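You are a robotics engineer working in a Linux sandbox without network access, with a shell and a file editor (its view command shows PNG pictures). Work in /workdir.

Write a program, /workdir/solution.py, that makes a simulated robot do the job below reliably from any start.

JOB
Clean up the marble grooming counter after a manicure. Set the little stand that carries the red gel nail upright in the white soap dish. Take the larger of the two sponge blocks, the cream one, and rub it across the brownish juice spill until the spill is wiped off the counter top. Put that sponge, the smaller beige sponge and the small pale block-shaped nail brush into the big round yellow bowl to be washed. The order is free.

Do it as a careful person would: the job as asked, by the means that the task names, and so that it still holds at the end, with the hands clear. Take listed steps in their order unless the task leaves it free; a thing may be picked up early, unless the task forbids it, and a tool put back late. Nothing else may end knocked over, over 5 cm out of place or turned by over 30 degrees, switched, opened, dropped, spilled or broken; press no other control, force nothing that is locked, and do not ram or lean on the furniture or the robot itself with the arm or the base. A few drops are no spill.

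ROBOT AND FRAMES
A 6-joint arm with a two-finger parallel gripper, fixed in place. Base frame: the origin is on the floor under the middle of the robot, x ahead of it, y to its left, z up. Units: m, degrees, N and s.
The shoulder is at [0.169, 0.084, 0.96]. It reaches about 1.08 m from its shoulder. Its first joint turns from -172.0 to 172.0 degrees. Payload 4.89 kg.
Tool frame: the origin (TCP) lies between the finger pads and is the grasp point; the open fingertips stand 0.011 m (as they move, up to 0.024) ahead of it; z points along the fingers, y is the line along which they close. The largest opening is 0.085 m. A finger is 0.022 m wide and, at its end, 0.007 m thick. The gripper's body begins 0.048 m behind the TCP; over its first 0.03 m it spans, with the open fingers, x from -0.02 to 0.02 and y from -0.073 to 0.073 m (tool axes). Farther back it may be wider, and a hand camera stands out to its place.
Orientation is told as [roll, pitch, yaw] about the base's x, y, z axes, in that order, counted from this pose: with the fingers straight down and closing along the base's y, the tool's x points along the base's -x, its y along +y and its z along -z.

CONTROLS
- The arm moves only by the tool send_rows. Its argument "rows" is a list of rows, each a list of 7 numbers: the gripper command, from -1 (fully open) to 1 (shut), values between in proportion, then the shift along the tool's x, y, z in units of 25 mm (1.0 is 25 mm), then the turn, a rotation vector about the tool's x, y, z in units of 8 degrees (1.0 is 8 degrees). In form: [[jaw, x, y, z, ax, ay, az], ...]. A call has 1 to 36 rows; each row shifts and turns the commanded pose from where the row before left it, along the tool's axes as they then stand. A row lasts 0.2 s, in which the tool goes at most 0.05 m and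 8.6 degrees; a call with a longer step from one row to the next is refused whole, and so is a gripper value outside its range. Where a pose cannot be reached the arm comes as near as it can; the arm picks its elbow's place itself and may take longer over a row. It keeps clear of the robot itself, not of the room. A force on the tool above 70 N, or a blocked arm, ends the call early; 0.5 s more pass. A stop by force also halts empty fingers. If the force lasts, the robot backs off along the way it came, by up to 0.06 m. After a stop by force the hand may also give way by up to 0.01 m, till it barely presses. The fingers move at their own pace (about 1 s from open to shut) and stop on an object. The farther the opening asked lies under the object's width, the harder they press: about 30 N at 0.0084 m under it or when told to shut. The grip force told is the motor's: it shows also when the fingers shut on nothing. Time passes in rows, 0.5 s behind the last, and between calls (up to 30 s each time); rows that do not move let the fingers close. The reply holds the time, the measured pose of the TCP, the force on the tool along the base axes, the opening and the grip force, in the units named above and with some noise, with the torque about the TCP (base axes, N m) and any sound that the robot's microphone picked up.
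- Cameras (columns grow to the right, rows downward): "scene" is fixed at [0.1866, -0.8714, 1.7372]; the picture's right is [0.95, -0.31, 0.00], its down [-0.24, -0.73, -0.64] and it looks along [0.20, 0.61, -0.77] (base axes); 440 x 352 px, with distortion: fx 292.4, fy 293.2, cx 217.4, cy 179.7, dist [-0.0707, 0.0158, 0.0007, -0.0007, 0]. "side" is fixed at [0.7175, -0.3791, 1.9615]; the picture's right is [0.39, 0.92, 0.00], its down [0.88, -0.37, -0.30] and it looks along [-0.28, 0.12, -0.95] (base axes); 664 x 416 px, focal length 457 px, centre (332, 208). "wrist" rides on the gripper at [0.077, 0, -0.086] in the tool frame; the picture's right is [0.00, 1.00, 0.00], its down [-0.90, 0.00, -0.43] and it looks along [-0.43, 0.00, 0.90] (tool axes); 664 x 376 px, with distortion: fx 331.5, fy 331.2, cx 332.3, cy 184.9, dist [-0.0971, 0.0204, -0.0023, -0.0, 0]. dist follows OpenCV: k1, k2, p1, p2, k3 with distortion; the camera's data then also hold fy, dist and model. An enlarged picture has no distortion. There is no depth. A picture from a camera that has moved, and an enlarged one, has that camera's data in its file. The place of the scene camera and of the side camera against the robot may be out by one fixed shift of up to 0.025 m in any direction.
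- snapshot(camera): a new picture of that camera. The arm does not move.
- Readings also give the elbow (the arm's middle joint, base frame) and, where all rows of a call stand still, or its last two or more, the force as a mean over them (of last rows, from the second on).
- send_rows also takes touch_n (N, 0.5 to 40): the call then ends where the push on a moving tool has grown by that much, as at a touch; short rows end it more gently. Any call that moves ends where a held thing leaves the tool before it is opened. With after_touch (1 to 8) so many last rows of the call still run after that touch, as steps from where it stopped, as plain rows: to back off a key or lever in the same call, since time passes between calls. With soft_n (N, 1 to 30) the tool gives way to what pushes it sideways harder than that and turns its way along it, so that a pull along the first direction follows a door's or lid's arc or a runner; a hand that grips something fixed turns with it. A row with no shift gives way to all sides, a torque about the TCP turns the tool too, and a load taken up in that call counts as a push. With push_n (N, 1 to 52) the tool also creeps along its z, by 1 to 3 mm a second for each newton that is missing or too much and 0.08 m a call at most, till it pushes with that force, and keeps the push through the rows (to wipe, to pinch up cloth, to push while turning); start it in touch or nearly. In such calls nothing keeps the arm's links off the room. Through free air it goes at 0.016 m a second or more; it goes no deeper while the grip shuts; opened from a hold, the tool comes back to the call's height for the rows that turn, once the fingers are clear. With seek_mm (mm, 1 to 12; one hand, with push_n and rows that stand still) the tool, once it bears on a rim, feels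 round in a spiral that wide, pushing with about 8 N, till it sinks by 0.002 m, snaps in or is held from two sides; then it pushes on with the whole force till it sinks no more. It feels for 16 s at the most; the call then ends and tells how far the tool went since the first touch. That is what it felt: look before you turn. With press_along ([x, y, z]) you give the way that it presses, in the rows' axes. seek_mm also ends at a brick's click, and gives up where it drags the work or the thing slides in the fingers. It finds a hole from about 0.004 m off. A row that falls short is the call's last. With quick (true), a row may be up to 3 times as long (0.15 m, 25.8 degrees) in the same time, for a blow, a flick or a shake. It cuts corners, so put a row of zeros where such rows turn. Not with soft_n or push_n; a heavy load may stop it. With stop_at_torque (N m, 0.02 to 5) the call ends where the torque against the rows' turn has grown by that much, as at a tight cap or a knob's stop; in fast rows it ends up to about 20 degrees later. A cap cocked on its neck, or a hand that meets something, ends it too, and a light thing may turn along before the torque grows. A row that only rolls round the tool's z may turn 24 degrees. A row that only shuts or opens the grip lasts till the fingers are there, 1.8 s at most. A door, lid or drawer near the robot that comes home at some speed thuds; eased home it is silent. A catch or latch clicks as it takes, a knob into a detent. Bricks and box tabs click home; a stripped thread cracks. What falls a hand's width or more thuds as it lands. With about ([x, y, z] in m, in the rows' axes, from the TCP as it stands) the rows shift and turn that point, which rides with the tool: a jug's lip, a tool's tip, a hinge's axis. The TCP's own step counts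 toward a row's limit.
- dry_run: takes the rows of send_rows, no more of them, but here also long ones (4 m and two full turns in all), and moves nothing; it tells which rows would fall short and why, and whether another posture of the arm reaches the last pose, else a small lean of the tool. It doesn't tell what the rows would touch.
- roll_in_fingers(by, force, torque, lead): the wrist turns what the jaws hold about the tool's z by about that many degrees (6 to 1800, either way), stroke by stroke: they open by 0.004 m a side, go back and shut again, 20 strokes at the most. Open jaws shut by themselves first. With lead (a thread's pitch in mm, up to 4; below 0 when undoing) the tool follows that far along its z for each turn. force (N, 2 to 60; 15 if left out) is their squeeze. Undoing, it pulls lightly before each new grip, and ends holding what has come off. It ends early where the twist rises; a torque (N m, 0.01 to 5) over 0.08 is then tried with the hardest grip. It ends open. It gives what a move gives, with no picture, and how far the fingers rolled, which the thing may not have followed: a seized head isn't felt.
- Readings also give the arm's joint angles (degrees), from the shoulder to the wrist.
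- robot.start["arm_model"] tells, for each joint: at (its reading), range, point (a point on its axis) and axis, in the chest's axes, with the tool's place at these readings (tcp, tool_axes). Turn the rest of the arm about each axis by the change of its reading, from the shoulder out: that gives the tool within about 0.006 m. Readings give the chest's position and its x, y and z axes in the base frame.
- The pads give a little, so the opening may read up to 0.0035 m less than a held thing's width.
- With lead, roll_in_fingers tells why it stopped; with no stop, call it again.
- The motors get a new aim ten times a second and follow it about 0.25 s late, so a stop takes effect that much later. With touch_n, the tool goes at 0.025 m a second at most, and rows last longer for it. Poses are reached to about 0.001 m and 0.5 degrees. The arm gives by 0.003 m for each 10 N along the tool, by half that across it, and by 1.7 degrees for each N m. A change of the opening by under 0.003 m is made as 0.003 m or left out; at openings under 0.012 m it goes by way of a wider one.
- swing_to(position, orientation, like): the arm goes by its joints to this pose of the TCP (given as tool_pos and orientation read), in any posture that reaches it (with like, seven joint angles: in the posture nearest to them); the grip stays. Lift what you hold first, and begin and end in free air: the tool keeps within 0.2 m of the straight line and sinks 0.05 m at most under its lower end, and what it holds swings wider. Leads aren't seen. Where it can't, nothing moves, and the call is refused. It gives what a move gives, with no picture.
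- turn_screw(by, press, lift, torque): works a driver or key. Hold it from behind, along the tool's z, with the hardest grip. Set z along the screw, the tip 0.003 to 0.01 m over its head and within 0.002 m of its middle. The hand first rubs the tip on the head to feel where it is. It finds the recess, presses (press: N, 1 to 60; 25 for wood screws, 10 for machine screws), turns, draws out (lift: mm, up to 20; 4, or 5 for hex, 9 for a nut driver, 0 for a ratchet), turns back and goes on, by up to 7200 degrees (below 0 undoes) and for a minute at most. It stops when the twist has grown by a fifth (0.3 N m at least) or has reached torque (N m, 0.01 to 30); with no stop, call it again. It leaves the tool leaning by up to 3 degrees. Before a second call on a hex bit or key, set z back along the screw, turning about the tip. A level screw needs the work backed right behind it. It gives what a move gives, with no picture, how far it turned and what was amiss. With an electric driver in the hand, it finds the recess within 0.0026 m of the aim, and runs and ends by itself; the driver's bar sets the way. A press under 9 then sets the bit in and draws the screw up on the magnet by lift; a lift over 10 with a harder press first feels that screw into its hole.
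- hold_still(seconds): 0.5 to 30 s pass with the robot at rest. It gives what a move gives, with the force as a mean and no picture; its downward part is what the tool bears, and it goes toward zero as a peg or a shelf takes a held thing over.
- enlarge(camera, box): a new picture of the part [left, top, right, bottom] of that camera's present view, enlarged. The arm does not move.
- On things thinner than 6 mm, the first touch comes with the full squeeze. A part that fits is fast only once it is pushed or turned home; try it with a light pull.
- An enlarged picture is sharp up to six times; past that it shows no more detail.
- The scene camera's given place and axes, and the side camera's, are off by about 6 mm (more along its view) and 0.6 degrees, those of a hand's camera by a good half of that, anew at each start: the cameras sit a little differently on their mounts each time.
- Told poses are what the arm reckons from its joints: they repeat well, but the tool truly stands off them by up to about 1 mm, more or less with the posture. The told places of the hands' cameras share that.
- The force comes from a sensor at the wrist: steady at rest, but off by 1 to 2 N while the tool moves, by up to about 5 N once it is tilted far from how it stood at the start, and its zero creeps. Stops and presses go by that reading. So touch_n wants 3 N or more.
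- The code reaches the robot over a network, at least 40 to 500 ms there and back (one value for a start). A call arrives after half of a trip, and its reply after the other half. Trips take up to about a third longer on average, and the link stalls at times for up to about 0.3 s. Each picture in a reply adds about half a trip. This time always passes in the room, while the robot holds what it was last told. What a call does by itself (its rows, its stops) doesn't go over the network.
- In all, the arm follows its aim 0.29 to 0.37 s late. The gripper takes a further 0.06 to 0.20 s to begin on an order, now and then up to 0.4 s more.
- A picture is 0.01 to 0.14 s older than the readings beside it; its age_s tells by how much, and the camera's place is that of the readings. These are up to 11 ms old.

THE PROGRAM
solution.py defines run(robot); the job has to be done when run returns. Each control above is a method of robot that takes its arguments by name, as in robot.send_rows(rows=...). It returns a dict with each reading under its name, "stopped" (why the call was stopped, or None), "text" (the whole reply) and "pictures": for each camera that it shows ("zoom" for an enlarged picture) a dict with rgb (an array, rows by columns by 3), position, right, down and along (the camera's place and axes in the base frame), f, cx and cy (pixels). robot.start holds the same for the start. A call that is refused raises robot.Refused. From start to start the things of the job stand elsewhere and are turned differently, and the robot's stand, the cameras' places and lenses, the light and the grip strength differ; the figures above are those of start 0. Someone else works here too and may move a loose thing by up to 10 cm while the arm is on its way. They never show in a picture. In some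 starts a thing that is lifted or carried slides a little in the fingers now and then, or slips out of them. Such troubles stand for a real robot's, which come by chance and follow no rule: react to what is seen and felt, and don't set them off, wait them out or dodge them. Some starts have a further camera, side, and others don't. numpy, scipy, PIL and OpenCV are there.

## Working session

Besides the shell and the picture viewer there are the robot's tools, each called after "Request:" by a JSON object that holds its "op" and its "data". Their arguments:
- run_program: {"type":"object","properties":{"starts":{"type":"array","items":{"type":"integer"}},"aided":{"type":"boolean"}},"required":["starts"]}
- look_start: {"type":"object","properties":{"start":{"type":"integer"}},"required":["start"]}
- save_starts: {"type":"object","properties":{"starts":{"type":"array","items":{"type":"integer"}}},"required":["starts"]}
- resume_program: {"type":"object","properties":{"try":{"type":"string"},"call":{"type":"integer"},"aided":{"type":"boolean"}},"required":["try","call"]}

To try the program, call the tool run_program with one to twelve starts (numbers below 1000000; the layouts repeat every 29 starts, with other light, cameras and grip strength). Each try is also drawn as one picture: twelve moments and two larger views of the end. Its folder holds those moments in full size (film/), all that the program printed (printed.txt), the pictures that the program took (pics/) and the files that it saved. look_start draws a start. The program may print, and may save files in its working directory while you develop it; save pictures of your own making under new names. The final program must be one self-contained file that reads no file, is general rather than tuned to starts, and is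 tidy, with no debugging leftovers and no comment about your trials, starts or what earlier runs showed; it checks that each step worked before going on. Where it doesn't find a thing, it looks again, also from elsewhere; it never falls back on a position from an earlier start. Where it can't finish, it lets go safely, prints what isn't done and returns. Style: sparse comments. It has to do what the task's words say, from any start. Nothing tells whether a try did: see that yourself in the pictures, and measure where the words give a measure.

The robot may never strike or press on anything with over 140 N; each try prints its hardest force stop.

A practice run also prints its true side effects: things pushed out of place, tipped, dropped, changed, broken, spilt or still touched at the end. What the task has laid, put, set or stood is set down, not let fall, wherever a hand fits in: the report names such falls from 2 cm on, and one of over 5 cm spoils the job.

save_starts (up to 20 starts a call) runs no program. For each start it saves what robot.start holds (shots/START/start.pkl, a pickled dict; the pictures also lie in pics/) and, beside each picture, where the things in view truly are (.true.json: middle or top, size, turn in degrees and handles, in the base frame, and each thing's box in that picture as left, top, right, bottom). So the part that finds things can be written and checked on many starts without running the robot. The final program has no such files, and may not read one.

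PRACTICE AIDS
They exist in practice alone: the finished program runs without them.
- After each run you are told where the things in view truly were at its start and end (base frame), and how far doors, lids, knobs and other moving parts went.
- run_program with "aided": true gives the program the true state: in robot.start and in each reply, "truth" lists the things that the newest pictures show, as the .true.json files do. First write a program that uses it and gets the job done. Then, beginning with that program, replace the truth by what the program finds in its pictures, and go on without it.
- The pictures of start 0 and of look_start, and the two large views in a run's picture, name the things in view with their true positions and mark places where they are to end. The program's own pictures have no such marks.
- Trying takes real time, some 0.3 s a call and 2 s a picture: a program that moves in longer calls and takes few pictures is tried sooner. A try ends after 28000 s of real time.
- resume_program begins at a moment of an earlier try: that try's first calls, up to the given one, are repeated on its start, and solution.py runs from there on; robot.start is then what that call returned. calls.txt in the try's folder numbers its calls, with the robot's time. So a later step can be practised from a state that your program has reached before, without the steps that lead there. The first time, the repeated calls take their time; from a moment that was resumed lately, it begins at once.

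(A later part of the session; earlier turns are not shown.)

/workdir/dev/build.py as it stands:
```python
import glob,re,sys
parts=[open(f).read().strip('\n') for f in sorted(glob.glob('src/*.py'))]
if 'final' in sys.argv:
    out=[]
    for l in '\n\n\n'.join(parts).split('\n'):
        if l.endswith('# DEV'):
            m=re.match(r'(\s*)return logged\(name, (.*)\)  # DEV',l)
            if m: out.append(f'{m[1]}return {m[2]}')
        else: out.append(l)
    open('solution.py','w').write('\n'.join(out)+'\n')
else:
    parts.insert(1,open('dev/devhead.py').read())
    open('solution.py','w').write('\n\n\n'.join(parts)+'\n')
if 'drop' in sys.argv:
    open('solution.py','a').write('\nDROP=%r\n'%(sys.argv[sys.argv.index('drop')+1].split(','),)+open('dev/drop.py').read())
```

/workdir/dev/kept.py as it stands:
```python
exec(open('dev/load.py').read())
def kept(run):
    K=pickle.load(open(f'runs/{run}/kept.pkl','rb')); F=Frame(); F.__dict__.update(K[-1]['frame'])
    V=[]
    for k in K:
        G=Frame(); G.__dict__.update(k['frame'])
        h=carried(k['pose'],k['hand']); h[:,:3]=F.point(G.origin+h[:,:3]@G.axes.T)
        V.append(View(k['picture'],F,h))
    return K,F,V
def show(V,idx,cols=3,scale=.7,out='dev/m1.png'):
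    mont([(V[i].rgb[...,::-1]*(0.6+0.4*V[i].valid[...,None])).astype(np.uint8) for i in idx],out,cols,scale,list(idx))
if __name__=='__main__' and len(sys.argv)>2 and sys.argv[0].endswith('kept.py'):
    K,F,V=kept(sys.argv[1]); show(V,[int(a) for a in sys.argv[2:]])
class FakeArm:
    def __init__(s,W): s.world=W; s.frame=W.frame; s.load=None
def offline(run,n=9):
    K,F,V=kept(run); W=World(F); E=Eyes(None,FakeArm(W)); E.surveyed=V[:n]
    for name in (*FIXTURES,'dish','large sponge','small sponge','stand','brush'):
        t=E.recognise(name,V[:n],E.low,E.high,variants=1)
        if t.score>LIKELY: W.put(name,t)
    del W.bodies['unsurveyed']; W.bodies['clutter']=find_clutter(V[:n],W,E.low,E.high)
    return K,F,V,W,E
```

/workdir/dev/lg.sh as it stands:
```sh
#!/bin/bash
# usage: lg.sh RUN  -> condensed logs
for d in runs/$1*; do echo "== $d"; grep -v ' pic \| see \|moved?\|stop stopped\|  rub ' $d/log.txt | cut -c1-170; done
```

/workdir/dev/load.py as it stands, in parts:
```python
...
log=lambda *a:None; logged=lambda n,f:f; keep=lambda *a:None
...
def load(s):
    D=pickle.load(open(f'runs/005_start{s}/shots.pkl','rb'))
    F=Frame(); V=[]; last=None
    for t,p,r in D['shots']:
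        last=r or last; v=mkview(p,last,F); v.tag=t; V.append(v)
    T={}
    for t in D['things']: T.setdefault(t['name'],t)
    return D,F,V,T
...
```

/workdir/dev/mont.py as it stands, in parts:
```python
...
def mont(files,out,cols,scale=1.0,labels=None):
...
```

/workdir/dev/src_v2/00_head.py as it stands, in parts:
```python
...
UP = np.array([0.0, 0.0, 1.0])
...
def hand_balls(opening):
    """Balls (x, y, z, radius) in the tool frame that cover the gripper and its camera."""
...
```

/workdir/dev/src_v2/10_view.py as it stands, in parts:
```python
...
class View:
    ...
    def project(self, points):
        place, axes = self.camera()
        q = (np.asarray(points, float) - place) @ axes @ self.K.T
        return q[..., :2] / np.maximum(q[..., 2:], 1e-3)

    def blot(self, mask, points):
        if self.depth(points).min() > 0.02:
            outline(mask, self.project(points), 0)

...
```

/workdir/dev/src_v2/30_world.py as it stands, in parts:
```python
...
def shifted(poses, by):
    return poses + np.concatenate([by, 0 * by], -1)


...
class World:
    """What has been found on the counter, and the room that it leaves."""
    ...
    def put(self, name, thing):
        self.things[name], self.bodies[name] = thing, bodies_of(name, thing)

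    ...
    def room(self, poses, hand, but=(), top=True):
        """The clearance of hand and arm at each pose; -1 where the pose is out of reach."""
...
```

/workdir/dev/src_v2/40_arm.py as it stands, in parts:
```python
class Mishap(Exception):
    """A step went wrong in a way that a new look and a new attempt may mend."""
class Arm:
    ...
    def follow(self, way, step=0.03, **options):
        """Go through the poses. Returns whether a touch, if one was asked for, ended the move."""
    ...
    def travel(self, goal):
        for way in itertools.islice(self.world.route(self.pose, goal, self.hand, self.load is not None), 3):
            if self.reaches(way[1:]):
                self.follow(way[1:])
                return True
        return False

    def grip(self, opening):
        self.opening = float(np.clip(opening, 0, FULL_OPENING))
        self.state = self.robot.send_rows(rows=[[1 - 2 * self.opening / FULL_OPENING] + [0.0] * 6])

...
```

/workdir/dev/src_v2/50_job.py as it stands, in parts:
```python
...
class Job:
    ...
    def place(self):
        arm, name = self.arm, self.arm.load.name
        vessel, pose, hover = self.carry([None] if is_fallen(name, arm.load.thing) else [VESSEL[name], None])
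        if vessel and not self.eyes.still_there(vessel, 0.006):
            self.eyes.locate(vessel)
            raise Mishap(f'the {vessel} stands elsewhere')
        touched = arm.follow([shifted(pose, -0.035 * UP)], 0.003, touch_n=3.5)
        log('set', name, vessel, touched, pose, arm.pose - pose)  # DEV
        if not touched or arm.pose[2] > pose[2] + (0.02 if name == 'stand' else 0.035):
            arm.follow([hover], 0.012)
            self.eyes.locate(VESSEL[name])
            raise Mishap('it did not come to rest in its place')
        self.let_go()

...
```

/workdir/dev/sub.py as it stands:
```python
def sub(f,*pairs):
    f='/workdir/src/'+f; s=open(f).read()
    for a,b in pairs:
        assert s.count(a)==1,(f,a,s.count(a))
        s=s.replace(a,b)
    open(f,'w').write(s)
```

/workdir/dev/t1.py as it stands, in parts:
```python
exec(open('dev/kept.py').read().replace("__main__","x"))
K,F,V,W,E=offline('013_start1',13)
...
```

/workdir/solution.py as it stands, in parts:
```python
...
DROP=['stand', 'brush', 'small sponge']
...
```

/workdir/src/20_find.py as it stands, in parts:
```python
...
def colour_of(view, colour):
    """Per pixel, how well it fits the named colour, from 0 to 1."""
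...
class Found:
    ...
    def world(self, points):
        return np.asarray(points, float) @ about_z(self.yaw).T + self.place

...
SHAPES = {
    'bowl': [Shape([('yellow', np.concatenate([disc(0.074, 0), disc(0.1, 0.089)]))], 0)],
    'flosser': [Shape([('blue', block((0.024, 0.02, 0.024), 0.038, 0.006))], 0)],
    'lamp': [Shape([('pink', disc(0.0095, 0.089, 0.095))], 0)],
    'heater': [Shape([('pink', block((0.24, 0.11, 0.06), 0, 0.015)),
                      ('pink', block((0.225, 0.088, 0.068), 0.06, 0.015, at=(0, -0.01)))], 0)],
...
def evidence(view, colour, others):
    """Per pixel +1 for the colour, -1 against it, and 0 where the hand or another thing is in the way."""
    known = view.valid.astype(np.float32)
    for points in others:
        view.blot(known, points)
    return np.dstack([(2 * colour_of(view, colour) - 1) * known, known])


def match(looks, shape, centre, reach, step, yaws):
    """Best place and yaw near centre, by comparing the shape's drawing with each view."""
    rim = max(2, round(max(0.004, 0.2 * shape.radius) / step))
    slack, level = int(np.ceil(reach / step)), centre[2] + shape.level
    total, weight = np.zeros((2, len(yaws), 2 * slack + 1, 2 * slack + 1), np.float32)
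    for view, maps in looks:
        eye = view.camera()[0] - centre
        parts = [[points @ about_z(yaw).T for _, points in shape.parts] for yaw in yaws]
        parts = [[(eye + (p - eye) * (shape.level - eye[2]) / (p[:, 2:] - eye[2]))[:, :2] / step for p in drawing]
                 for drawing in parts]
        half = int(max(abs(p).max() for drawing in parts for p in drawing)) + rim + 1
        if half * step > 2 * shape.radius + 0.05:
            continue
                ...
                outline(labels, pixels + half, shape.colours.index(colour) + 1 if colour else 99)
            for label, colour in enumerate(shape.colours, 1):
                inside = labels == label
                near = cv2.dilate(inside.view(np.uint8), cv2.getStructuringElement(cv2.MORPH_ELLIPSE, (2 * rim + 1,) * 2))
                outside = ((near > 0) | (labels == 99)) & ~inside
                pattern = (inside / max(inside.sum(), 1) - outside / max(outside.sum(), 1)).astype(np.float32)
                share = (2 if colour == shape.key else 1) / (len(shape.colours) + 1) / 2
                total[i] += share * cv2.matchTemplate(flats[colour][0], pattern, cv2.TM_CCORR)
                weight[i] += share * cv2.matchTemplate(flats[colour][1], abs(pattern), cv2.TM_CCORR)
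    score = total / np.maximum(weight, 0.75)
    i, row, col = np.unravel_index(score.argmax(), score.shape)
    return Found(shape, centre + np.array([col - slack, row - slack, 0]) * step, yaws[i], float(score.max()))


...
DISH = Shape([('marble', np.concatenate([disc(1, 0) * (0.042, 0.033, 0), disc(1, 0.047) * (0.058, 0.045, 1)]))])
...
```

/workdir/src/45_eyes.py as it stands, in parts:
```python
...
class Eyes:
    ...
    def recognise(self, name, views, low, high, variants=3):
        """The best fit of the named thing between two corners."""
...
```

View /workdir/dev/m1.png

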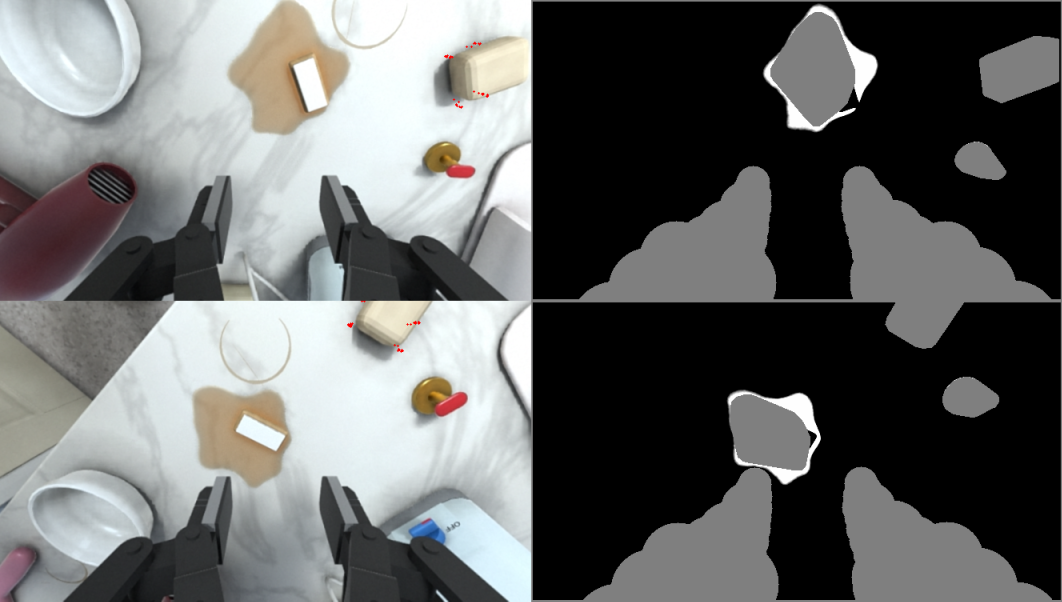

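```bash
cd /workdir && cat > dev/reg.py <<'E'
exec(open('dev/kept.py').read().replace("__main__","x"))
import glob,os,re
out={}
for d in sorted(glob.glob('runs/01[1-3]_start*')):
    run=os.path.basename(d)
    K,F,V=kept(run); W=World(F); E=Eyes(None,FakeArm(W)); del W.bodies['unsurveyed']
    L=[l.split() for l in open(d+'/log.txt') if ' see ' in l]
    for l in L:
        i,name=int(l[2]),' '.join(l[3:5]) if l[4] in('sponge','stand') else l[3]
        if i<13 or name not in SHAPES: continue
        for n in list(W.things): del W.things[n],W.bodies[n]
        for n,(p,y) in K[i]['things'].items():
            if n in SHAPES: W.put(n,Found(SHAPES[n][0],p,y,1))
            if n=='dish': W.put(n,Found(DISH,p,y,1))
        g=K[i]['things'].get(name)
        if g is None: continue
        for views in ([V[i]],V[i-1:i+1]):
            f=E.recognise(name,views,g[0]-.12,g[0]+.12)
            out[run,i,name,len(views)]=(f.score,f.place,f.yaw)
pickle.dump(out,open(sys.argv[1],'wb'))
E
(time python dev/reg.py dev/reg_old.pkl) 2>&1 | tail -5 &
sleep 5; python - <<'E'
exec(open('dev/sub.py').read())
sub('20_find.py',
("""    total, weight = np.zeros((2, len(yaws), 2 * slack + 1, 2 * slack + 1), np.float32)""",
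"""    total, weight, shown = np.zeros((3, len(yaws), 2 * slack + 1, 2 * slack + 1), np.float32)"""),
("""                weight[i] += share * cv2.matchTemplate(flats[colour][1], abs(pattern), cv2.TM_CCORR)
    score = total / np.maximum(weight, 0.75)
""","""                weight[i] += share * cv2.matchTemplate(flats[colour][1], abs(pattern), cv2.TM_CCORR)
                if colour == shape.key:
                    shown[i] += cv2.matchTemplate(flats[colour][1], pattern.clip(0), cv2.TM_CCORR)
    score = total / np.maximum(weight, 0.75) * np.minimum(shown / 0.5, 1)
"""))
E
(time python dev/reg.py dev/reg_new.pkl) 2>&1 | tail -5; wait
```

```text
Still running in the background as job /tmp/bash_jobs.1000/6e1fe2d7c95f (pid 4029).
```

```bash
cd /workdir; J=/tmp/bash_jobs.1000/6e1fe2d7c95f; ls $J; cat $J/rc $J/stdout $J/stderr 2>/dev/null; ls -la dev/reg_*.pkl; ps aux | grep reg.py | head; grep -n "shown" src/20_find.py
```

```text
pid
rc
stderr
stdout
waiter
0

real	12m35.322s
user	12m27.957s
sys	0m1.301s

real	17m1.164s
user	16m53.321s
sys	0m1.201s
-rw-r--r-- 1 agent agent 104507 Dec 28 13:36 dev/reg_new.pkl
-rw-r--r-- 1 agent agent 104486 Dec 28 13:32 dev/reg_old.pkl
agent     4171  0.0  0.0   4320  2668 ?        S    13:45   0:00 grep reg.py
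143:    total, weight, shown = np.zeros((3, len(yaws), 2 * slack + 1, 2 * slack + 1), np.float32)
167:                    shown[i] += cv2.matchTemplate(flats[colour][1], pattern.clip(0), cv2.TM_CCORR)
168:    score = total / np.maximum(weight, 0.75) * np.minimum(shown / 0.5, 1)
181:        shown = sum(view.flatten(maps[shape.key][..., 0], tiles, z + shape.level) > 0.2 for view, maps in looks)
182:        cells = np.argwhere(shown >= (2 if len(views) > 3 else 1))[:, ::-1]
```

```bash
cd /workdir && python - <<'E'
import pickle,numpy as np
a,b=(pickle.load(open(f'dev/reg_{n}.pkl','rb')) for n in('old','new'))
print(len(a)); n=0
for k in a:
    if abs(a[k][0]-b[k][0])>0.02 or (np.linalg.norm(a[k][1]-b[k][1])>0.002 and a[k][0]>.3):
        n+=1; print(k,'%.2f %.2f'%(a[k][0],b[k][0]),a[k][1].round(3),b[k][1].round(3))
print(n)
import collections
s=collections.defaultdict(list)
for k in b: s[k[2],k[3]].append(b[k][0])
for k in sorted(s): print(k,len(s[k]),np.percentile(s[k],[0,5,25,50]).round(2))
E
```

```text
1016
('011_start10', 22, 'small sponge', 2) 0.68 0.61 [ 0.468 -0.136  0.004] [ 0.465 -0.135  0.004]
('011_start10', 37, 'bowl', 1) 0.54 0.47 [ 0.498 -0.133  0.   ] [ 0.498 -0.133  0.   ]
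('011_start10', 37, 'bowl', 2) 0.54 0.47 [ 0.498 -0.133  0.   ] [ 0.498 -0.133  0.   ]
('011_start3', 16, 'brush', 2) -0.08 0.03 [ 0.585 -0.049  0.   ] [ 0.71 -0.19  0.  ]
('011_start3', 22, 'small sponge', 2) 0.56 0.48 [ 0.604 -0.089  0.004] [ 0.61  -0.095  0.004]
('011_start3', 30, 'stand', 2) 0.41 0.43 [-0.086 -0.084  0.005] [-0.105 -0.08   0.   ]
('011_start4', 27, 'brush', 2) 0.74 0.45 [ 0.15  -0.129  0.   ] [ 0.097 -0.041  0.   ]
('011_start4', 116, 'bowl', 1) 0.58 0.55 [ 0.514 -0.139  0.   ] [ 0.514 -0.139  0.   ]
('011_start4', 116, 'bowl', 2) 0.58 0.55 [ 0.514 -0.139  0.   ] [ 0.514 -0.139  0.   ]
('011_start4', 117, 'large sponge', 1) 0.23 0.06 [ 0.624 -0.28   0.   ] [ 0.621 -0.292  0.   ]
('011_start4', 117, 'large sponge', 2) 0.34 0.00 [ 0.626 -0.28   0.   ] [ 0.476 -0.257  0.   ]
('011_start4', 158, 'small sponge', 2) 0.63 0.54 [ 0.48  -0.15   0.004] [ 0.477 -0.149  0.004]
('011_start5', 19, 'small sponge', 2) 0.62 0.49 [ 0.542 -0.089  0.004] [ 0.517 -0.136  0.017]
('011_start5', 49, 'bowl', 1) 0.57 0.49 [ 0.548 -0.131  0.   ] [ 0.548 -0.131  0.   ]
('011_start5', 49, 'bowl', 2) 0.57 0.49 [ 0.548 -0.131  0.   ] [ 0.548 -0.131  0.   ]
('011_start6', 13, 'brush', 2) 0.51 0.42 [ 0.449 -0.001  0.   ] [ 0.256 -0.128  0.   ]
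('011_start6', 22, 'small sponge', 2) 0.79 0.54 [ 0.397 -0.101  0.004] [ 0.435 -0.142  0.017]
('011_start6', 41, 'large sponge', 2) 0.36 0.64 [ 0.253 -0.035  0.   ] [ 0.386 -0.137  0.017]
('011_start9', 13, 'brush', 2) 0.51 0.36 [0.566 0.01  0.   ] [ 0.582 -0.095  0.004]
('011_start9', 18, 'bowl', 1) 0.65 0.59 [ 0.559 -0.131  0.   ] [ 0.558 -0.128  0.   ]
('011_start9', 18, 'bowl', 2) 0.65 0.59 [ 0.559 -0.131  0.   ] [ 0.558 -0.128  0.   ]
('011_start9', 19, 'small sponge', 2) 0.76 0.52 [ 0.571 -0.09   0.004] [ 0.53  -0.101  0.017]
('011_start9', 34, 'bowl', 1) 0.53 0.46 [ 0.557 -0.132  0.   ] [ 0.557 -0.132  0.   ]
('011_start9', 34, 'bowl', 2) 0.53 0.46 [ 0.557 -0.132  0.   ] [ 0.557 -0.132  0.   ]
('012_start4', 23, 'small sponge', 2) 0.62 0.53 [ 0.557 -0.131  0.004] [ 0.51  -0.105  0.017]
('012_start4', 38, 'bowl', 1) 0.60 0.56 [ 0.514 -0.137  0.   ] [ 0.514 -0.136  0.   ]
('012_start4', 38, 'bowl', 2) 0.60 0.56 [ 0.514 -0.137  0.   ] [ 0.514 -0.136  0.   ]
('012_start4', 39, 'large sponge', 2) -1.00 0.67 [0. 0. 0.] [ 0.505 -0.161  0.004]
('012_start5', 50, 'bowl', 1) 0.58 0.52 [ 0.541 -0.111  0.   ] [ 0.54  -0.112  0.   ]
('012_start5', 50, 'bowl', 2) 0.58 0.52 [ 0.541 -0.111  0.   ] [ 0.54  -0.112  0.   ]
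('013_start1', 16, 'brush', 2) 0.65 0.45 [ 0.197 -0.108  0.   ] [ 0.195 -0.035  0.   ]
('013_start1', 19, 'brush', 2) 0.50 0.46 [ 0.073 -0.004  0.   ] [ 0.111 -0.047  0.   ]
('013_start1', 27, 'brush', 2) 0.45 0.41 [ 0.078 -0.229  0.   ] [ 0.051 -0.129  0.   ]
('013_start1', 29, 'brush', 2) 0.49 0.43 [ 0.072 -0.229  0.   ] [ 0.054 -0.124  0.   ]
('013_start1', 31, 'brush', 2) 0.63 0.58 [ 0.205 -0.132  0.   ] [ 0.055 -0.127  0.   ]
('013_start1', 68, 'large sponge', 2) 0.37 0.57 [0.501 0.071 0.   ] [ 0.529 -0.115  0.004]
('013_start1', 80, 'brush', 2) 0.46 0.39 [ 0.021 -0.219  0.   ] [ 0.05 -0.13  0.  ]
('013_start2', 47, 'bowl', 1) 0.55 0.49 [ 0.448 -0.131  0.   ] [ 0.448 -0.131  0.   ]
('013_start2', 47, 'bowl', 2) 0.55 0.49 [ 0.448 -0.131  0.   ] [ 0.448 -0.131  0.   ]
('013_start7', 25, 'small sponge', 2) 0.50 0.48 [ 0.127 -0.078  0.   ] [ 0.2   -0.123  0.   ]
('013_start7', 29, 'small sponge', 2) 0.71 0.59 [ 0.591 -0.15   0.004] [ 0.59  -0.151  0.004]
('013_start7', 47, 'bowl', 1) 0.53 0.48 [ 0.55  -0.131  0.   ] [ 0.55  -0.133  0.   ]
('013_start7', 47, 'bowl', 2) 0.53 0.48 [ 0.55  -0.131  0.   ] [ 0.55  -0.133  0.   ]
43
('bowl', 1) 36 [0.46 0.48 0.56 0.61]
('bowl', 2) 36 [0.46 0.48 0.56 0.62]
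('brush', 1) 158 [0.42 0.46 0.66 0.79]
('brush', 2) 158 [-0.08  0.4   0.49  0.64]
('large sponge', 1) 55 [0.06 0.72 0.91 0.94]
('large sponge', 2) 55 [0.   0.63 0.78 0.92]
('small sponge', 1) 97 [0.7  0.88 0.91 0.94]
('small sponge', 2) 97 [0.4  0.49 0.79 0.89]
('stand', 1) 162 [0.44 0.72 0.8  0.82]
('stand', 2) 162 [0.39 0.55 0.7  0.8 ]
```

```bash
cd /workdir && python - <<'E'
exec(open('dev/sub.py').read())
sub('20_find.py',("np.minimum(shown / 0.5, 1)","np.minimum(shown / 0.35, 1)"))
sub('50_job.py',("""log('set', name, vessel, touched, pose, arm.pose - pose)  # DEV""","""log('set', name, vessel, touched, pose, arm.pose - pose, arm.state['contact_force'])  # DEV"""))
E
cat > dev/drop.py <<'E'
_place=Job.place
DROPPED=set()
def place(self):
    arm=self.arm; name=arm.load.name
    if name in DROP and name not in DROPPED:
        DROPPED.add(name)
        rng=np.random.default_rng(int(abs(arm.robot.start['tool_pos'][0])*1e5)+len(DROPPED))
        x0=self.world.things['flosser'].place[0]
        for k in range(3000):
            a=rng.uniform(88,100)
            tilt=(rng.choice([-a,a]),0) if name=='stand' and rng.random()<.5 else (0,rng.choice([-a,a]))
            pose=np.array([x0+rng.uniform(-.15,.3),rng.uniform(-.17,-.08),rng.uniform(.045,.07),rng.uniform(-270,90),*tilt])
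            if abs(tilt[0])>0: pose[4]=np.sign(pose[4])*rng.uniform(85,89)
            if self.world.room(pose[None],np.concatenate([arm.hand,hand_balls(.085)]))[0]>.003 and arm.travel(pose): break
        load,arm.load=arm.load,None
        arm.grip(.085); arm.load=load
        log('DROPPED',name,arm.pose,k)
        arm.follow([shifted(arm.pose,.12*UP)],.015) if False else None
        raise Mishap('dropped on purpose')
    _place(self)
Job.place=place
E
python dev/build.py drop stand,brush && python -c "import solution"
```

```text
(no output)
```

Request:
{"op": "run_program", "data": {"starts": [1,7,11]}}

```text
start 1: the program ran to its end; ended at 378 s after 227 calls; force stops 0; side effects: none; picture: runs/014_start1/film.png
truly, at the start (base frame, m): gel nail stand middle [0.623, -0.353, 0.856], turned -52.0 degrees; soap dish top [0.304, -0.488, 0.845], turned -45.0 degrees; face sponge middle [0.601, -0.672, 0.855]; spinbowl top [0.82, -0.042, 0.844], turned -45.0 degrees; makeup sponge middle [0.566, -0.283, 0.854]; nail brush middle [0.501, -0.227, 0.846], turned 41.0 degrees; flosser wand middle [0.612, -0.498, 1.056], turned -135.0 degrees
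truly, at the end (base frame, m): gel nail stand middle [0.303, -0.49, 0.86], turned -27.0 degrees; soap dish top [0.304, -0.488, 0.845], turned -45.0 degrees; face sponge middle [0.809, -0.022, 0.859]; spinbowl top [0.82, -0.042, 0.844], turned -45.0 degrees; makeup sponge middle [0.863, -0.058, 0.858]; nail brush middle [0.805, -0.078, 0.85], turned 21.0 degrees; soap dish middle [0.304, -0.488, 0.863], turned -45.0 degrees; hair dryer middle [0.325, -0.656, 0.882], turned 175.0 degrees; hair dryer switch middle [0.281, -0.69, 0.882], turned to -0.0 degrees (shut 0.0, open 50.0); hairbrush middle [0.114, -0.651, 0.86], turned -130.0 degrees; flosser hose middle [0.589, -0.576, 0.918]; flosser wand middle [0.612, -0.498, 1.056], turned -135.0 degrees; flosser dial middle [0.63, -0.474, 0.89], turned to 0.0 degrees (shut 0.0, open 180.0); creams drawer middle [0.306, -0.64, 0.65], slid to 0.0 (shut 0.0, open 0.343); water flosser middle [0.679, -0.523, 0.929], turned -135.0 degrees; gel nail stand middle [0.629, -0.177, 0.856], turned -123.0 degrees
truly, parts that move: demister switch turns from 0 (shut) to 50 (open) degrees: -0 at the start, -0 to -0 on the way, -0 at the end; flosser dial turns from 0 (shut) to 180 (open) degrees: 0 at the start, 0 to 0 on the way, 0 at the end; hair dryer switch turns from 0 (shut) to 50 (open) degrees: -0 at the start, -0 to -0 on the way, -0 at the end; nail lamp button slides from 0 (shut) to 3 (open) mm: -0 at the start, -0 to -0 on the way, -0 at the end; towel warmer dial turns from 0 (shut) to 180 (open) degrees: 0 at the start, 0 to 0 on the way, 0 at the end; roller heater lid turns from 0 (shut) to 105 (open) degrees: -0 at the start, -0 to -0 on the way, -0 at the end; roller heater switch turns from 0 (shut) to 50 (open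) degrees: -0 at the start, -0 to -0 on the way, -0 at the end; wax warmer dial turns from 0 (shut) to 180 (open) degrees: 0 at the start, 0 to 0 on the way, 0 at the end
All done.

start 7: the program ran to its end; ended at 404 s after 227 calls; force stops 0; side effects: none; picture: runs/014_start7/film.png
truly, at the start (base frame, m): gel nail stand middle [0.629, -0.338, 0.856], turned 108.0 degrees; soap dish top [0.304, -0.488, 0.845], turned -45.0 degrees; face sponge middle [0.601, -0.672, 0.855]; spinbowl top [0.82, -0.042, 0.844], turned -45.0 degrees; makeup sponge middle [0.566, -0.283, 0.854]; nail brush middle [0.489, -0.288, 0.846], turned 152.0 degrees
truly, at the end (base frame, m): gel nail stand middle [0.303, -0.49, 0.86], turned 165.0 degrees; soap dish top [0.304, -0.488, 0.845], turned -45.0 degrees; face sponge middle [0.795, -0.042, 0.859]; spinbowl top [0.82, -0.042, 0.844], turned -45.0 degrees; makeup sponge middle [0.861, -0.021, 0.858]; nail brush middle [0.853, -0.068, 0.85], turned -175.0 degrees; soap dish middle [0.304, -0.488, 0.863], turned -45.0 degrees; hair dryer switch middle [0.281, -0.69, 0.882], turned to -0.0 degrees (shut 0.0, open 50.0); hair dryer middle [0.325, -0.656, 0.882], turned 175.0 degrees; hairbrush middle [0.114, -0.651, 0.86], turned -130.0 degrees; flosser hose middle [0.589, -0.576, 0.918]; creams drawer middle [0.306, -0.64, 0.65], slid to 0.0 (shut 0.0, open 0.343); flosser wand middle [0.612, -0.498, 1.056], turned -135.0 degrees; flosser dial middle [0.63, -0.474, 0.89], turned to 0.0 degrees (shut 0.0, open 180.0); hair dryer cord middle [0.316, -0.878, 0.855]; water flosser middle [0.679, -0.523, 0.929], turned -135.0 degrees
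truly, parts that move: demister switch turns from 0 (shut) to 50 (open) degrees: -0 at the start, -0 to -0 on the way, -0 at the end; flosser dial turns from 0 (shut) to 180 (open) degrees: 0 at the start, 0 to 0 on the way, 0 at the end; hair dryer switch turns from 0 (shut) to 50 (open) degrees: -0 at the start, -0 to -0 on the way, -0 at the end; third brown hair serum pump slides from 0 (shut) to 13 (open) mm: -0 at the start, -0 to -0 on the way, -0 at the end; nail lamp button slides from 0 (shut) to 3 (open) mm: -0 at the start, -0 to -0 on the way, -0 at the end; roller heater switch turns from 0 (shut) to 50 (open) degrees: -0 at the start, -0 to -0 on the way, -0 at the end; towel warmer dial turns from 0 (shut) to 180 (open) degrees: 0 at the start, 0 to 0 on the way, 0 at the end; roller heater lid turns from 0 (shut) to 105 (open) degrees: -0 at the start, -0 to -0 on the way, -0 at the end
All done.

start 11: the program ran to its end; ended at 511 s after 334 calls; force stops 0; side effects: nailtip red tipped; picture: runs/014_start11/film.png
truly, at the start (base frame, m): gel nail stand middle [0.578, -0.134, 0.856], turned -142.0 degrees; soap dish top [0.233, -0.559, 0.845], turned -45.0 degrees; face sponge middle [0.53, -0.742, 0.855]; spinbowl top [0.75, -0.113, 0.844], turned -45.0 degrees; makeup sponge middle [0.495, -0.354, 0.854]; nail brush middle [0.386, -0.365, 0.846], turned 100.0 degrees; flosser wand middle [0.541, -0.569, 1.056], turned -135.0 degrees
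truly, at the end (base frame, m): gel nail stand middle [0.576, -0.222, 0.855], turned 169.0 degrees; soap dish top [0.233, -0.559, 0.845], turned -45.0 degrees; face sponge middle [0.726, -0.115, 0.859]; spinbowl top [0.75, -0.113, 0.844], turned -45.0 degrees; makeup sponge middle [0.777, -0.078, 0.858]; nail brush middle [0.77, -0.146, 0.85], turned 84.0 degrees; flosser wand middle [0.541, -0.569, 1.056], turned -135.0 degrees; nail lamp plug middle [0.819, -0.578, 0.97], turned -135.0 degrees; water flosser middle [0.608, -0.594, 0.929], turned -135.0 degrees; water flosser plug middle [0.642, -0.755, 0.97], turned -135.0 degrees; flosser dial middle [0.559, -0.545, 0.89], turned to 0.0 degrees (shut 0.0, open 180.0); nail lamp button middle [0.714, -0.403, 0.932], slid to -0.0 (shut 0.0, open 0.003); demister switch middle [0.59, -0.774, 1.125], turned to -0.0 degrees (shut 0.0, open 50.0); flosser hose middle [0.518, -0.647, 0.918]; nail lamp cord middle [0.8, -0.541, 0.868]; water flosser cord middle [0.634, -0.719, 0.869]
truly, parts that move: flosser dial turns from 0 (shut) to 180 (open) degrees: 0 at the start, 0 to 0 on the way, 0 at the end; demister switch turns from 0 (shut) to 50 (open) degrees: -0 at the start, -0 to -0 on the way, -0 at the end; nail lamp button slides from 0 (shut) to 3 (open) mm: -0 at the start, -0 to -0 on the way, -0 at the end; hair dryer switch turns from 0 (shut) to 50 (open) degrees: -0 at the start, -0 to -0 on the way, -0 at the end; roller heater switch turns from 0 (shut) to 50 (open) degrees: -0 at the start, -0 to -0 on the way, -0 at the end; roller heater lid turns from 0 (shut) to 105 (open) degrees: -0 at the start, -0 to -0 on the way, -0 at the end; towel warmer dial turns from 0 (shut) to 180 (open) degrees: 0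 at the start, 0 to 0 on the way, 0 at the end; towel warmer door turns from 0 (shut) to 105 (open) degrees: 0 at the start, 0 to 0 on the way, 0 at the end
Not done, or not seen to be: the stand with the red nail is not upright in the dish.
```

```bash
cd /workdir; dev/lg.sh 014 | grep -v frame | grep '==\|stand\|DROP\|MISHAP\|grasp brush' | cut -c1-150; grep -n ' see .* stand' runs/014_start11/log.txt | cut -c1-80 | head -50
```

```text
== runs/014_start1
   79 grasp brush [   0.1945   -0.035     0.0249 -184.        0.        0.    ] w 0.024 0.046 room 0.02521 0
  103 DROPPED brush [   0.1948   -0.0349    0.0948 -183.9      -0.2       0.2   ] 2999
  103 MISHAP brush dropped on purpose [   0.1948   -0.0349    0.0948 -183.9      -0.2       0.2   ] 0.085 0
  107 grasp brush [   0.1892   -0.0479    0.0249 -202.        0.        0.    ] w 0.024 0.046 room 0.02196 0
  200 grasp stand [   0.193    -0.2095    0.0352 -192.        0.        0.    ] w 0.0132 0.0352 room 0.03 0
  223 DROPPED stand [   0.3561   -0.091     0.0641 -161.4      86.7       0.3   ] 75
  223 MISHAP stand dropped on purpose [   0.3561   -0.091     0.0641 -161.4      86.7       0.3   ] 0.085 0.1
  231 grasp stand [ 0.4014 -0.0765  0.0361 18.     -5.      0.    ] w 0.0132 0.0352 room 0.01783 0.06
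  262 set stand dish True [-0.1317 -0.0813  0.0418 18.     -5.1     0.    ] [-0.0007 -0.001  -0.0011 -0.     -0.2     0.    ] [-1.1, 1.5, 0.5]
== runs/014_start11
   81 grasp brush [   0.015    -0.0515    0.0249 -124.        0.        0.    ] w 0.024 0.046 room 0.03 0
  104 DROPPED brush [   0.0149   -0.0514    0.0948 -124.        0.        0.1   ] 2999
  104 MISHAP brush dropped on purpose [   0.0149   -0.0514    0.0948 -124.        0.        0.1   ] 0.085 0.1
  110 grasp brush [   0.0143   -0.0489    0.0249 -125.        0.        0.    ] w 0.024 0.046 room 0.03 0
  206 grasp stand [  0.314   -0.0235   0.0361 -93.      -5.       0.    ] w 0.0132 0.0352 room 0.01695 0.06
  230 DROPPED stand [   0.2422   -0.0882    0.0687 -147.4      87.7      -1.6   ] 118
  230 MISHAP stand dropped on purpose [   0.2422   -0.0882    0.0687 -147.4      87.7      -1.6   ] 0.085 0.1
== runs/014_start7
   85 grasp brush [   0.142    -0.073     0.0249 -253.        0.        0.    ] w 0.024 0.046 room 0.03 0
  110 DROPPED brush [   0.1417   -0.0729    0.095  -252.9       0.1      -0.2   ] 2999
  110 MISHAP brush dropped on purpose [   0.1417   -0.0729    0.095  -252.9       0.1      -0.2   ] 0.085 0.1
  114 grasp brush [   0.1148   -0.0841    0.0249 -239.        0.        0.    ] w 0.024 0.046 room 0.03 0
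  214 grasp stand [   0.205    -0.2075    0.0352 -211.        0.        0.    ] w 0.0132 0.0352 room 0.03 0
  239 DROPPED stand [   0.1692   -0.1186    0.0542 -148.1      85.2       0.3   ] 129
  239 MISHAP stand dropped on purpose [   0.1692   -0.1186    0.0542 -148.1      85.2       0.3   ] 0.085 0
  248 grasp stand [   0.2049   -0.0953    0.0352 -148.        0.        0.    ] w 0.0132 0.0352 room 0.03 0
  273 set stand dish True [  -0.1314   -0.0834    0.0403 -150.       -0.2       0.    ] [-0.0003 -0.0019  0.0059 -0.2    -0.2     0.2   ] [-0.4, 1.0, 
15:   25   see 8 teal stand 0 0.69 [ 0.22  -0.091  0.   ] 97
25:   47   see 12 teal stand 0 0.68 [ 0.22 -0.09  0.  ] 101
29:   47   see 12 stand 0 0.61 [ 0.314 -0.024  0.   ] 80
85:  203   see 28 stand 0 0.83 [ 0.314 -0.024  0.   ] 90
87:  206   see 29 stand 0 0.82 [ 0.314 -0.024  0.   ] 87
90:  212   see 30 stand 0 0.85 [ 0.314 -0.024  0.   ] 82
97:  235   see 31 stand 0 -1.00 [0. 0. 0.] 0
99:  237   see 32 stand 0 -1.00 [0. 0. 0.] 0
100:  237   see 32 stand 0 -1.00 [0. 0. 0.] 0
102:  239   see 33 stand 0 -1.00 [0. 0. 0.] 0
104:  243   see 34 stand 2 0.45 [ 0.264 -0.078  0.   ] 210
106:  245   see 35 stand 0 -1.00 [0. 0. 0.] 0
108:  248   see 36 stand 1 0.24 [ 0.211 -0.08   0.   ] 325
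109:  248   see 36 stand 1 0.24 [ 0.218 -0.1    0.   ] 83
111:  251   see 37 stand 0 -1.00 [0. 0. 0.] 0
113:  254   see 38 stand 1 0.35 [ 0.262 -0.076  0.   ] 213
115:  257   see 39 stand 2 0.36 [ 0.263 -0.079  0.   ] 206
117:  260   see 40 stand 0 -1.00 [0. 0. 0.] 0
119:  262   see 41 stand 2 0.25 [ 0.211 -0.079  0.   ] 325
120:  262   see 41 stand 2 0.25 [ 0.211 -0.079  0.   ] 324
122:  266   see 42 stand 0 -1.00 [0. 0. 0.] 0
124:  270   see 43 stand 0 -1.00 [0. 0. 0.] 0
126:  272   see 44 stand 0 -1.00 [0. 0. 0.] 0
128:  277   see 45 stand 0 -1.00 [0. 0. 0.] 0
130:  279   see 46 stand 0 -1.00 [0. 0. 0.] 0
132:  284   see 47 stand 1 0.14 [-0.272 -0.215  0.   ] 51
134:  292   see 48 stand 0 -1.00 [0. 0. 0.] 0
136:  297   see 49 stand 2 0.55 [ 0.264 -0.076  0.   ] 210
138:  300   see 50 stand 0 -1.00 [0. 0. 0.] 0
140:  302   see 51 stand 2 0.31 [ 0.209 -0.086  0.   ] 339
141:  302   see 51 stand 2 0.31 [ 0.209 -0.086  0.   ] 339
143:  307   see 52 stand 0 -1.00 [0. 0. 0.] 0
145:  313   see 53 stand 0 -1.00 [0. 0. 0.] 0
147:  318   see 54 stand 2 0.32 [ 0.263 -0.078  0.   ] 207
190:  428   see 67 stand 0 -1.00 [0. 0. 0.] 0
192:  430   see 68 stand 0 -1.00 [0. 0. 0.] 0
193:  430   see 68 stand 0 -1.00 [0. 0. 0.] 0
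195:  432   see 69 stand 0 -1.00 [0. 0. 0.] 0
197:  435   see 70 stand 0 -1.00 [0. 0. 0.] 0
199:  438   see 71 stand 0 -1.00 [0. 0. 0.] 0
201:  441   see 72 stand 0 -1.00 [0. 0. 0.] 0
203:  444   see 73 stand 2 0.45 [ 0.264 -0.079  0.   ] 208
205:  447   see 74 stand 0 -1.00 [0. 0. 0.] 0
207:  449   see 75 stand 1 0.46 [ 0.22  -0.105  0.   ] 94
208:  449   see 75 stand 2 0.40 [ 0.262 -0.077  0.   ] 211
210:  452   see 76 stand 2 0.48 [ 0.213 -0.104  0.   ] 74
211:  452   see 76 stand 1 0.26 [ 0.212 -0.083  0.   ] 321
213:  457   see 77 stand 0 -1.00 [0. 0. 0.] 0
215:  462   see 78 stand 0 -1.00 [0. 0. 0.] 0
217:  466   see 79 stand 0 -1.00 [0. 0. 0.] 0
```

```bash
cd /workdir && python dev/kept.py 014_start11 31 32 34 35 36 38 49 50 51
```

```text
(no output)
```

View /workdir/dev/m1.png

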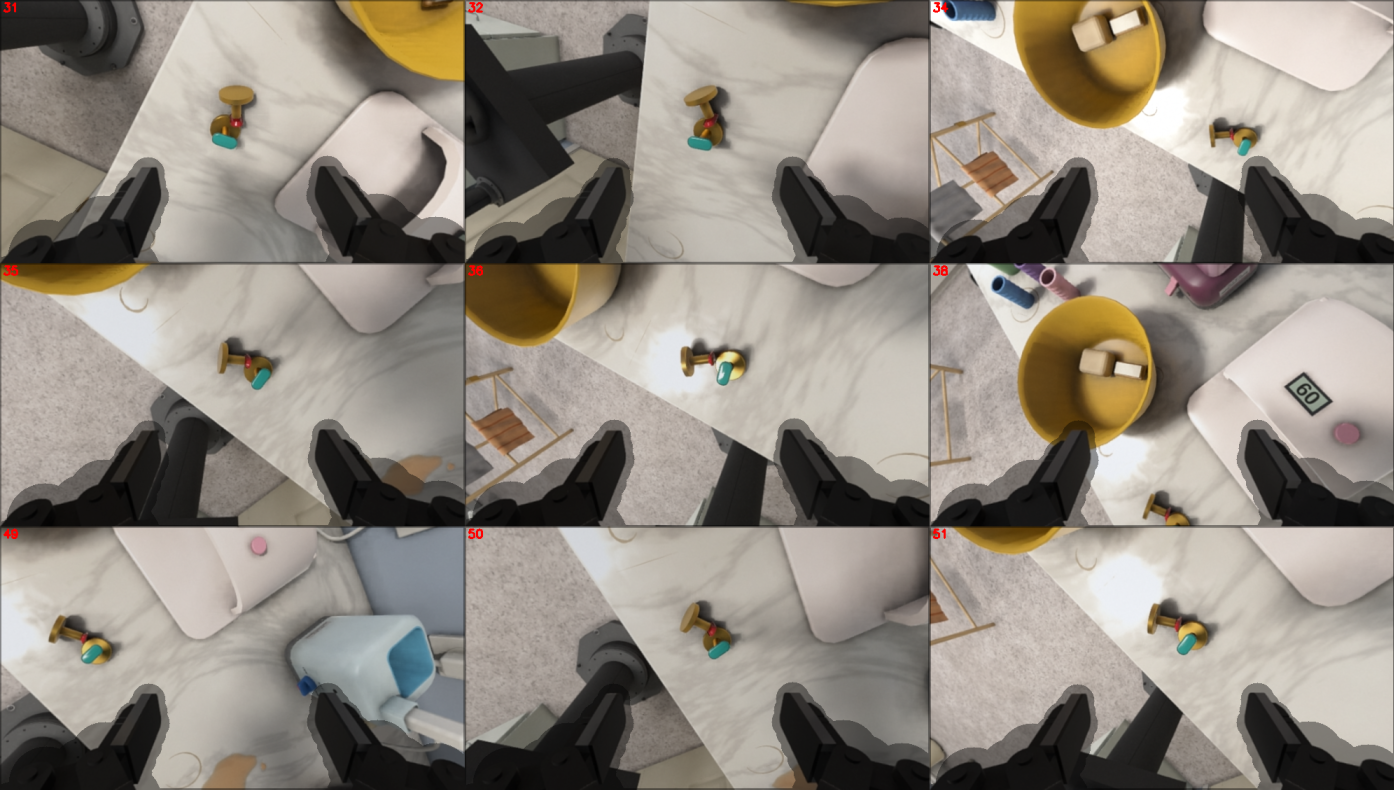

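```bash
cd /workdir && python - <<'E'
exec(open('dev/sub.py').read())
sub('20_find.py',("""    known = view.valid.astype(np.float32)
    for points in others:
        view.blot(known, points)
    return np.dstack([(2 * colour_of(view, colour) - 1) * known, known])
""","""    known, fit = view.valid.astype(np.float32), colour_of(view, colour)
    for points in others:
        view.blot(known, points)
    if colour == 'red':  # no other loose thing has this colour
        known[fit > 0.5] = view.valid[fit > 0.5]
    return np.dstack([(2 * fit - 1) * known, known])
"""))
E
cat > dev/t1.py <<'E'
exec(open('dev/kept.py').read().replace("__main__","x"))
K,F,V,W,E=offline('014_start11',13)
ims=[]
for idx in ([31],[32],[31,32],[35],[36],[35,36],[50],[51],[50,51]):
    f=E.recognise('stand',[V[i] for i in idx],np.array([0.12,-0.2]),np.array([0.36,0.0])); print(idx,SHAPES['stand'].index(f.shape),round(f.score,2),f.place.round(3),f.yaw)
    i=idx[-1]; im=cv2.resize(V[i].rgb[...,::-1],None,fx=3,fy=3,interpolation=cv2.INTER_CUBIC)
    for p in V[i].project(f.points)*3+1: cv2.circle(im,(int(p[0]),int(p[1])),1,(255,0,0),-1)
    c=(V[i].project(np.array([.24,-.085,.015]))*3).astype(int); ims.append(im[c[1]-150:c[1]+150,c[0]-200:c[0]+200].copy())
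mont(ims,'dev/m1.png',3,1)
E
python dev/t1.py
```

```text
[31] 2 0.55 [ 0.264 -0.077  0.   ] 210.0
[32] 2 0.57 [ 0.263 -0.076  0.   ] 213.0
[31, 32] 2 0.66 [ 0.263 -0.078  0.   ] 205.0
[35] 2 0.5 [ 0.262 -0.078  0.   ] 213.0
[36] 2 0.34 [ 0.263 -0.077  0.   ] 209.0
[35, 36] 2 0.45 [ 0.261 -0.082  0.   ] 196.0
[50] 2 0.54 [ 0.263 -0.078  0.   ] 211.0
[51] 2 0.45 [ 0.264 -0.077  0.   ] 210.0
[50, 51] 0 0.0 [ 0.21  -0.098  0.   ] 0.0
```

View /workdir/dev/m1.png

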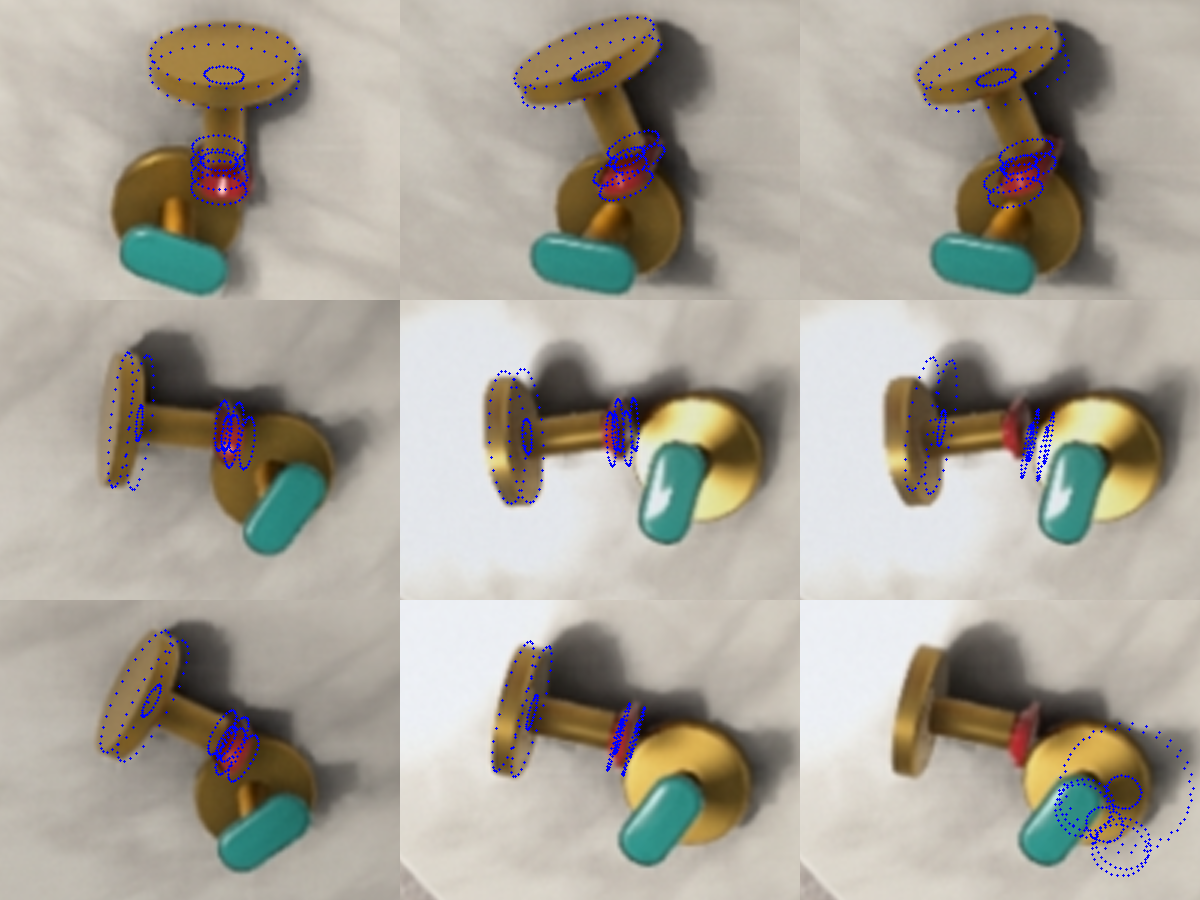

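```bash
cd /workdir && cat > dev/t1.py <<'E'
exec(open('dev/kept.py').read().replace("__main__","x"))
K,F,V,W,E=offline('014_start11',13)
_m=match
def match(looks,shape,centre,reach,step,yaws):
    f=_m(looks,shape,centre,reach,step,yaws); print('  ',len(looks),SHAPES['stand'].index(shape),centre.round(3),round(reach,3),'->',f.place.round(3),f.yaw,round(f.score,2)); return f
for idx in ([51],[50,51],[35,36]):
    f=E.recognise('stand',[V[i] for i in idx],np.array([0.12,-0.2]),np.array([0.36,0.0])); print(idx,SHAPES['stand'].index(f.shape),round(f.score,2),f.place.round(3),f.yaw)
E
python dev/t1.py
```

```text
   1 0 [ 0.261 -0.119  0.   ] 0.039 -> [ 0.222 -0.084  0.   ] 15 0.23
   0 0 [ 0.222 -0.084  0.   ] 0.008 -> [ 0.214 -0.092  0.   ] 3.0 0.0
   0 0 [ 0.214 -0.092  0.   ] 0.004 -> [ 0.21  -0.096  0.   ] 0.0 0.0
   1 1 [ 0.253 -0.067  0.   ] 0.039 -> [ 0.263 -0.077  0.   ] 210 0.39
   1 1 [ 0.263 -0.077  0.   ] 0.008 -> [ 0.263 -0.075  0.   ] 214.0 0.44
   1 1 [ 0.263 -0.075  0.   ] 0.004 -> [ 0.263 -0.074  0.   ] 215.0 0.45
   1 2 [ 0.253 -0.067  0.   ] 0.039 -> [ 0.263 -0.077  0.   ] 210 0.5
   1 2 [ 0.263 -0.077  0.   ] 0.008 -> [ 0.263 -0.077  0.   ] 210.0 0.52
   1 2 [ 0.263 -0.077  0.   ] 0.004 -> [ 0.264 -0.077  0.   ] 210.0 0.53
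[51] 2 0.45 [ 0.264 -0.077  0.   ] 210.0
   2 0 [ 0.261 -0.119  0.   ] 0.039 -> [ 0.222 -0.086  0.   ] 15 0.41
   0 0 [ 0.222 -0.086  0.   ] 0.008 -> [ 0.214 -0.094  0.   ] 3.0 0.0
   0 0 [ 0.214 -0.094  0.   ] 0.004 -> [ 0.21  -0.098  0.   ] 0.0 0.0
   2 1 [ 0.253 -0.067  0.   ] 0.039 -> [ 0.213 -0.077  0.   ] 315 0.5
   0 1 [ 0.213 -0.077  0.   ] 0.008 -> [ 0.205 -0.085  0.   ] 303.0 0.0
   0 1 [ 0.205 -0.085  0.   ] 0.004 -> [ 0.201 -0.089  0.   ] 300.0 0.0
   2 2 [ 0.253 -0.067  0.   ] 0.039 -> [ 0.213 -0.077  0.   ] 315 0.59
   0 2 [ 0.213 -0.077  0.   ] 0.008 -> [ 0.205 -0.085  0.   ] 303.0 0.0
   0 2 [ 0.205 -0.085  0.   ] 0.004 -> [ 0.201 -0.089  0.   ] 300.0 0.0
[50, 51] 0 0.0 [ 0.21  -0.098  0.   ] 0.0
   2 0 [ 0.261 -0.119  0.   ] 0.039 -> [ 0.222 -0.087  0.   ] 0 0.4
   0 0 [ 0.222 -0.087  0.   ] 0.008 -> [ 0.214 -0.095  0.   ] -12.0 0.0
   0 0 [ 0.214 -0.095  0.   ] 0.004 -> [ 0.21  -0.099  0.   ] -15.0 0.0
   2 1 [ 0.253 -0.067  0.   ] 0.039 -> [ 0.213 -0.077  0.   ] 315 0.49
   1 1 [ 0.213 -0.077  0.   ] 0.008 -> [ 0.211 -0.08   0.   ] 323.0 0.31
   1 1 [ 0.211 -0.08   0.   ] 0.004 -> [ 0.211 -0.079  0.   ] 323.0 0.31
   2 2 [ 0.253 -0.067  0.   ] 0.039 -> [ 0.262 -0.082  0.   ] 195 0.5
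   2 2 [ 0.262 -0.082  0.   ] 0.008 -> [ 0.261 -0.082  0.   ] 199.0 0.53
   2 2 [ 0.261 -0.082  0.   ] 0.004 -> [ 0.261 -0.082  0.   ] 196.0 0.53
[35, 36] 2 0.45 [ 0.261 -0.082  0.   ] 196.0
```

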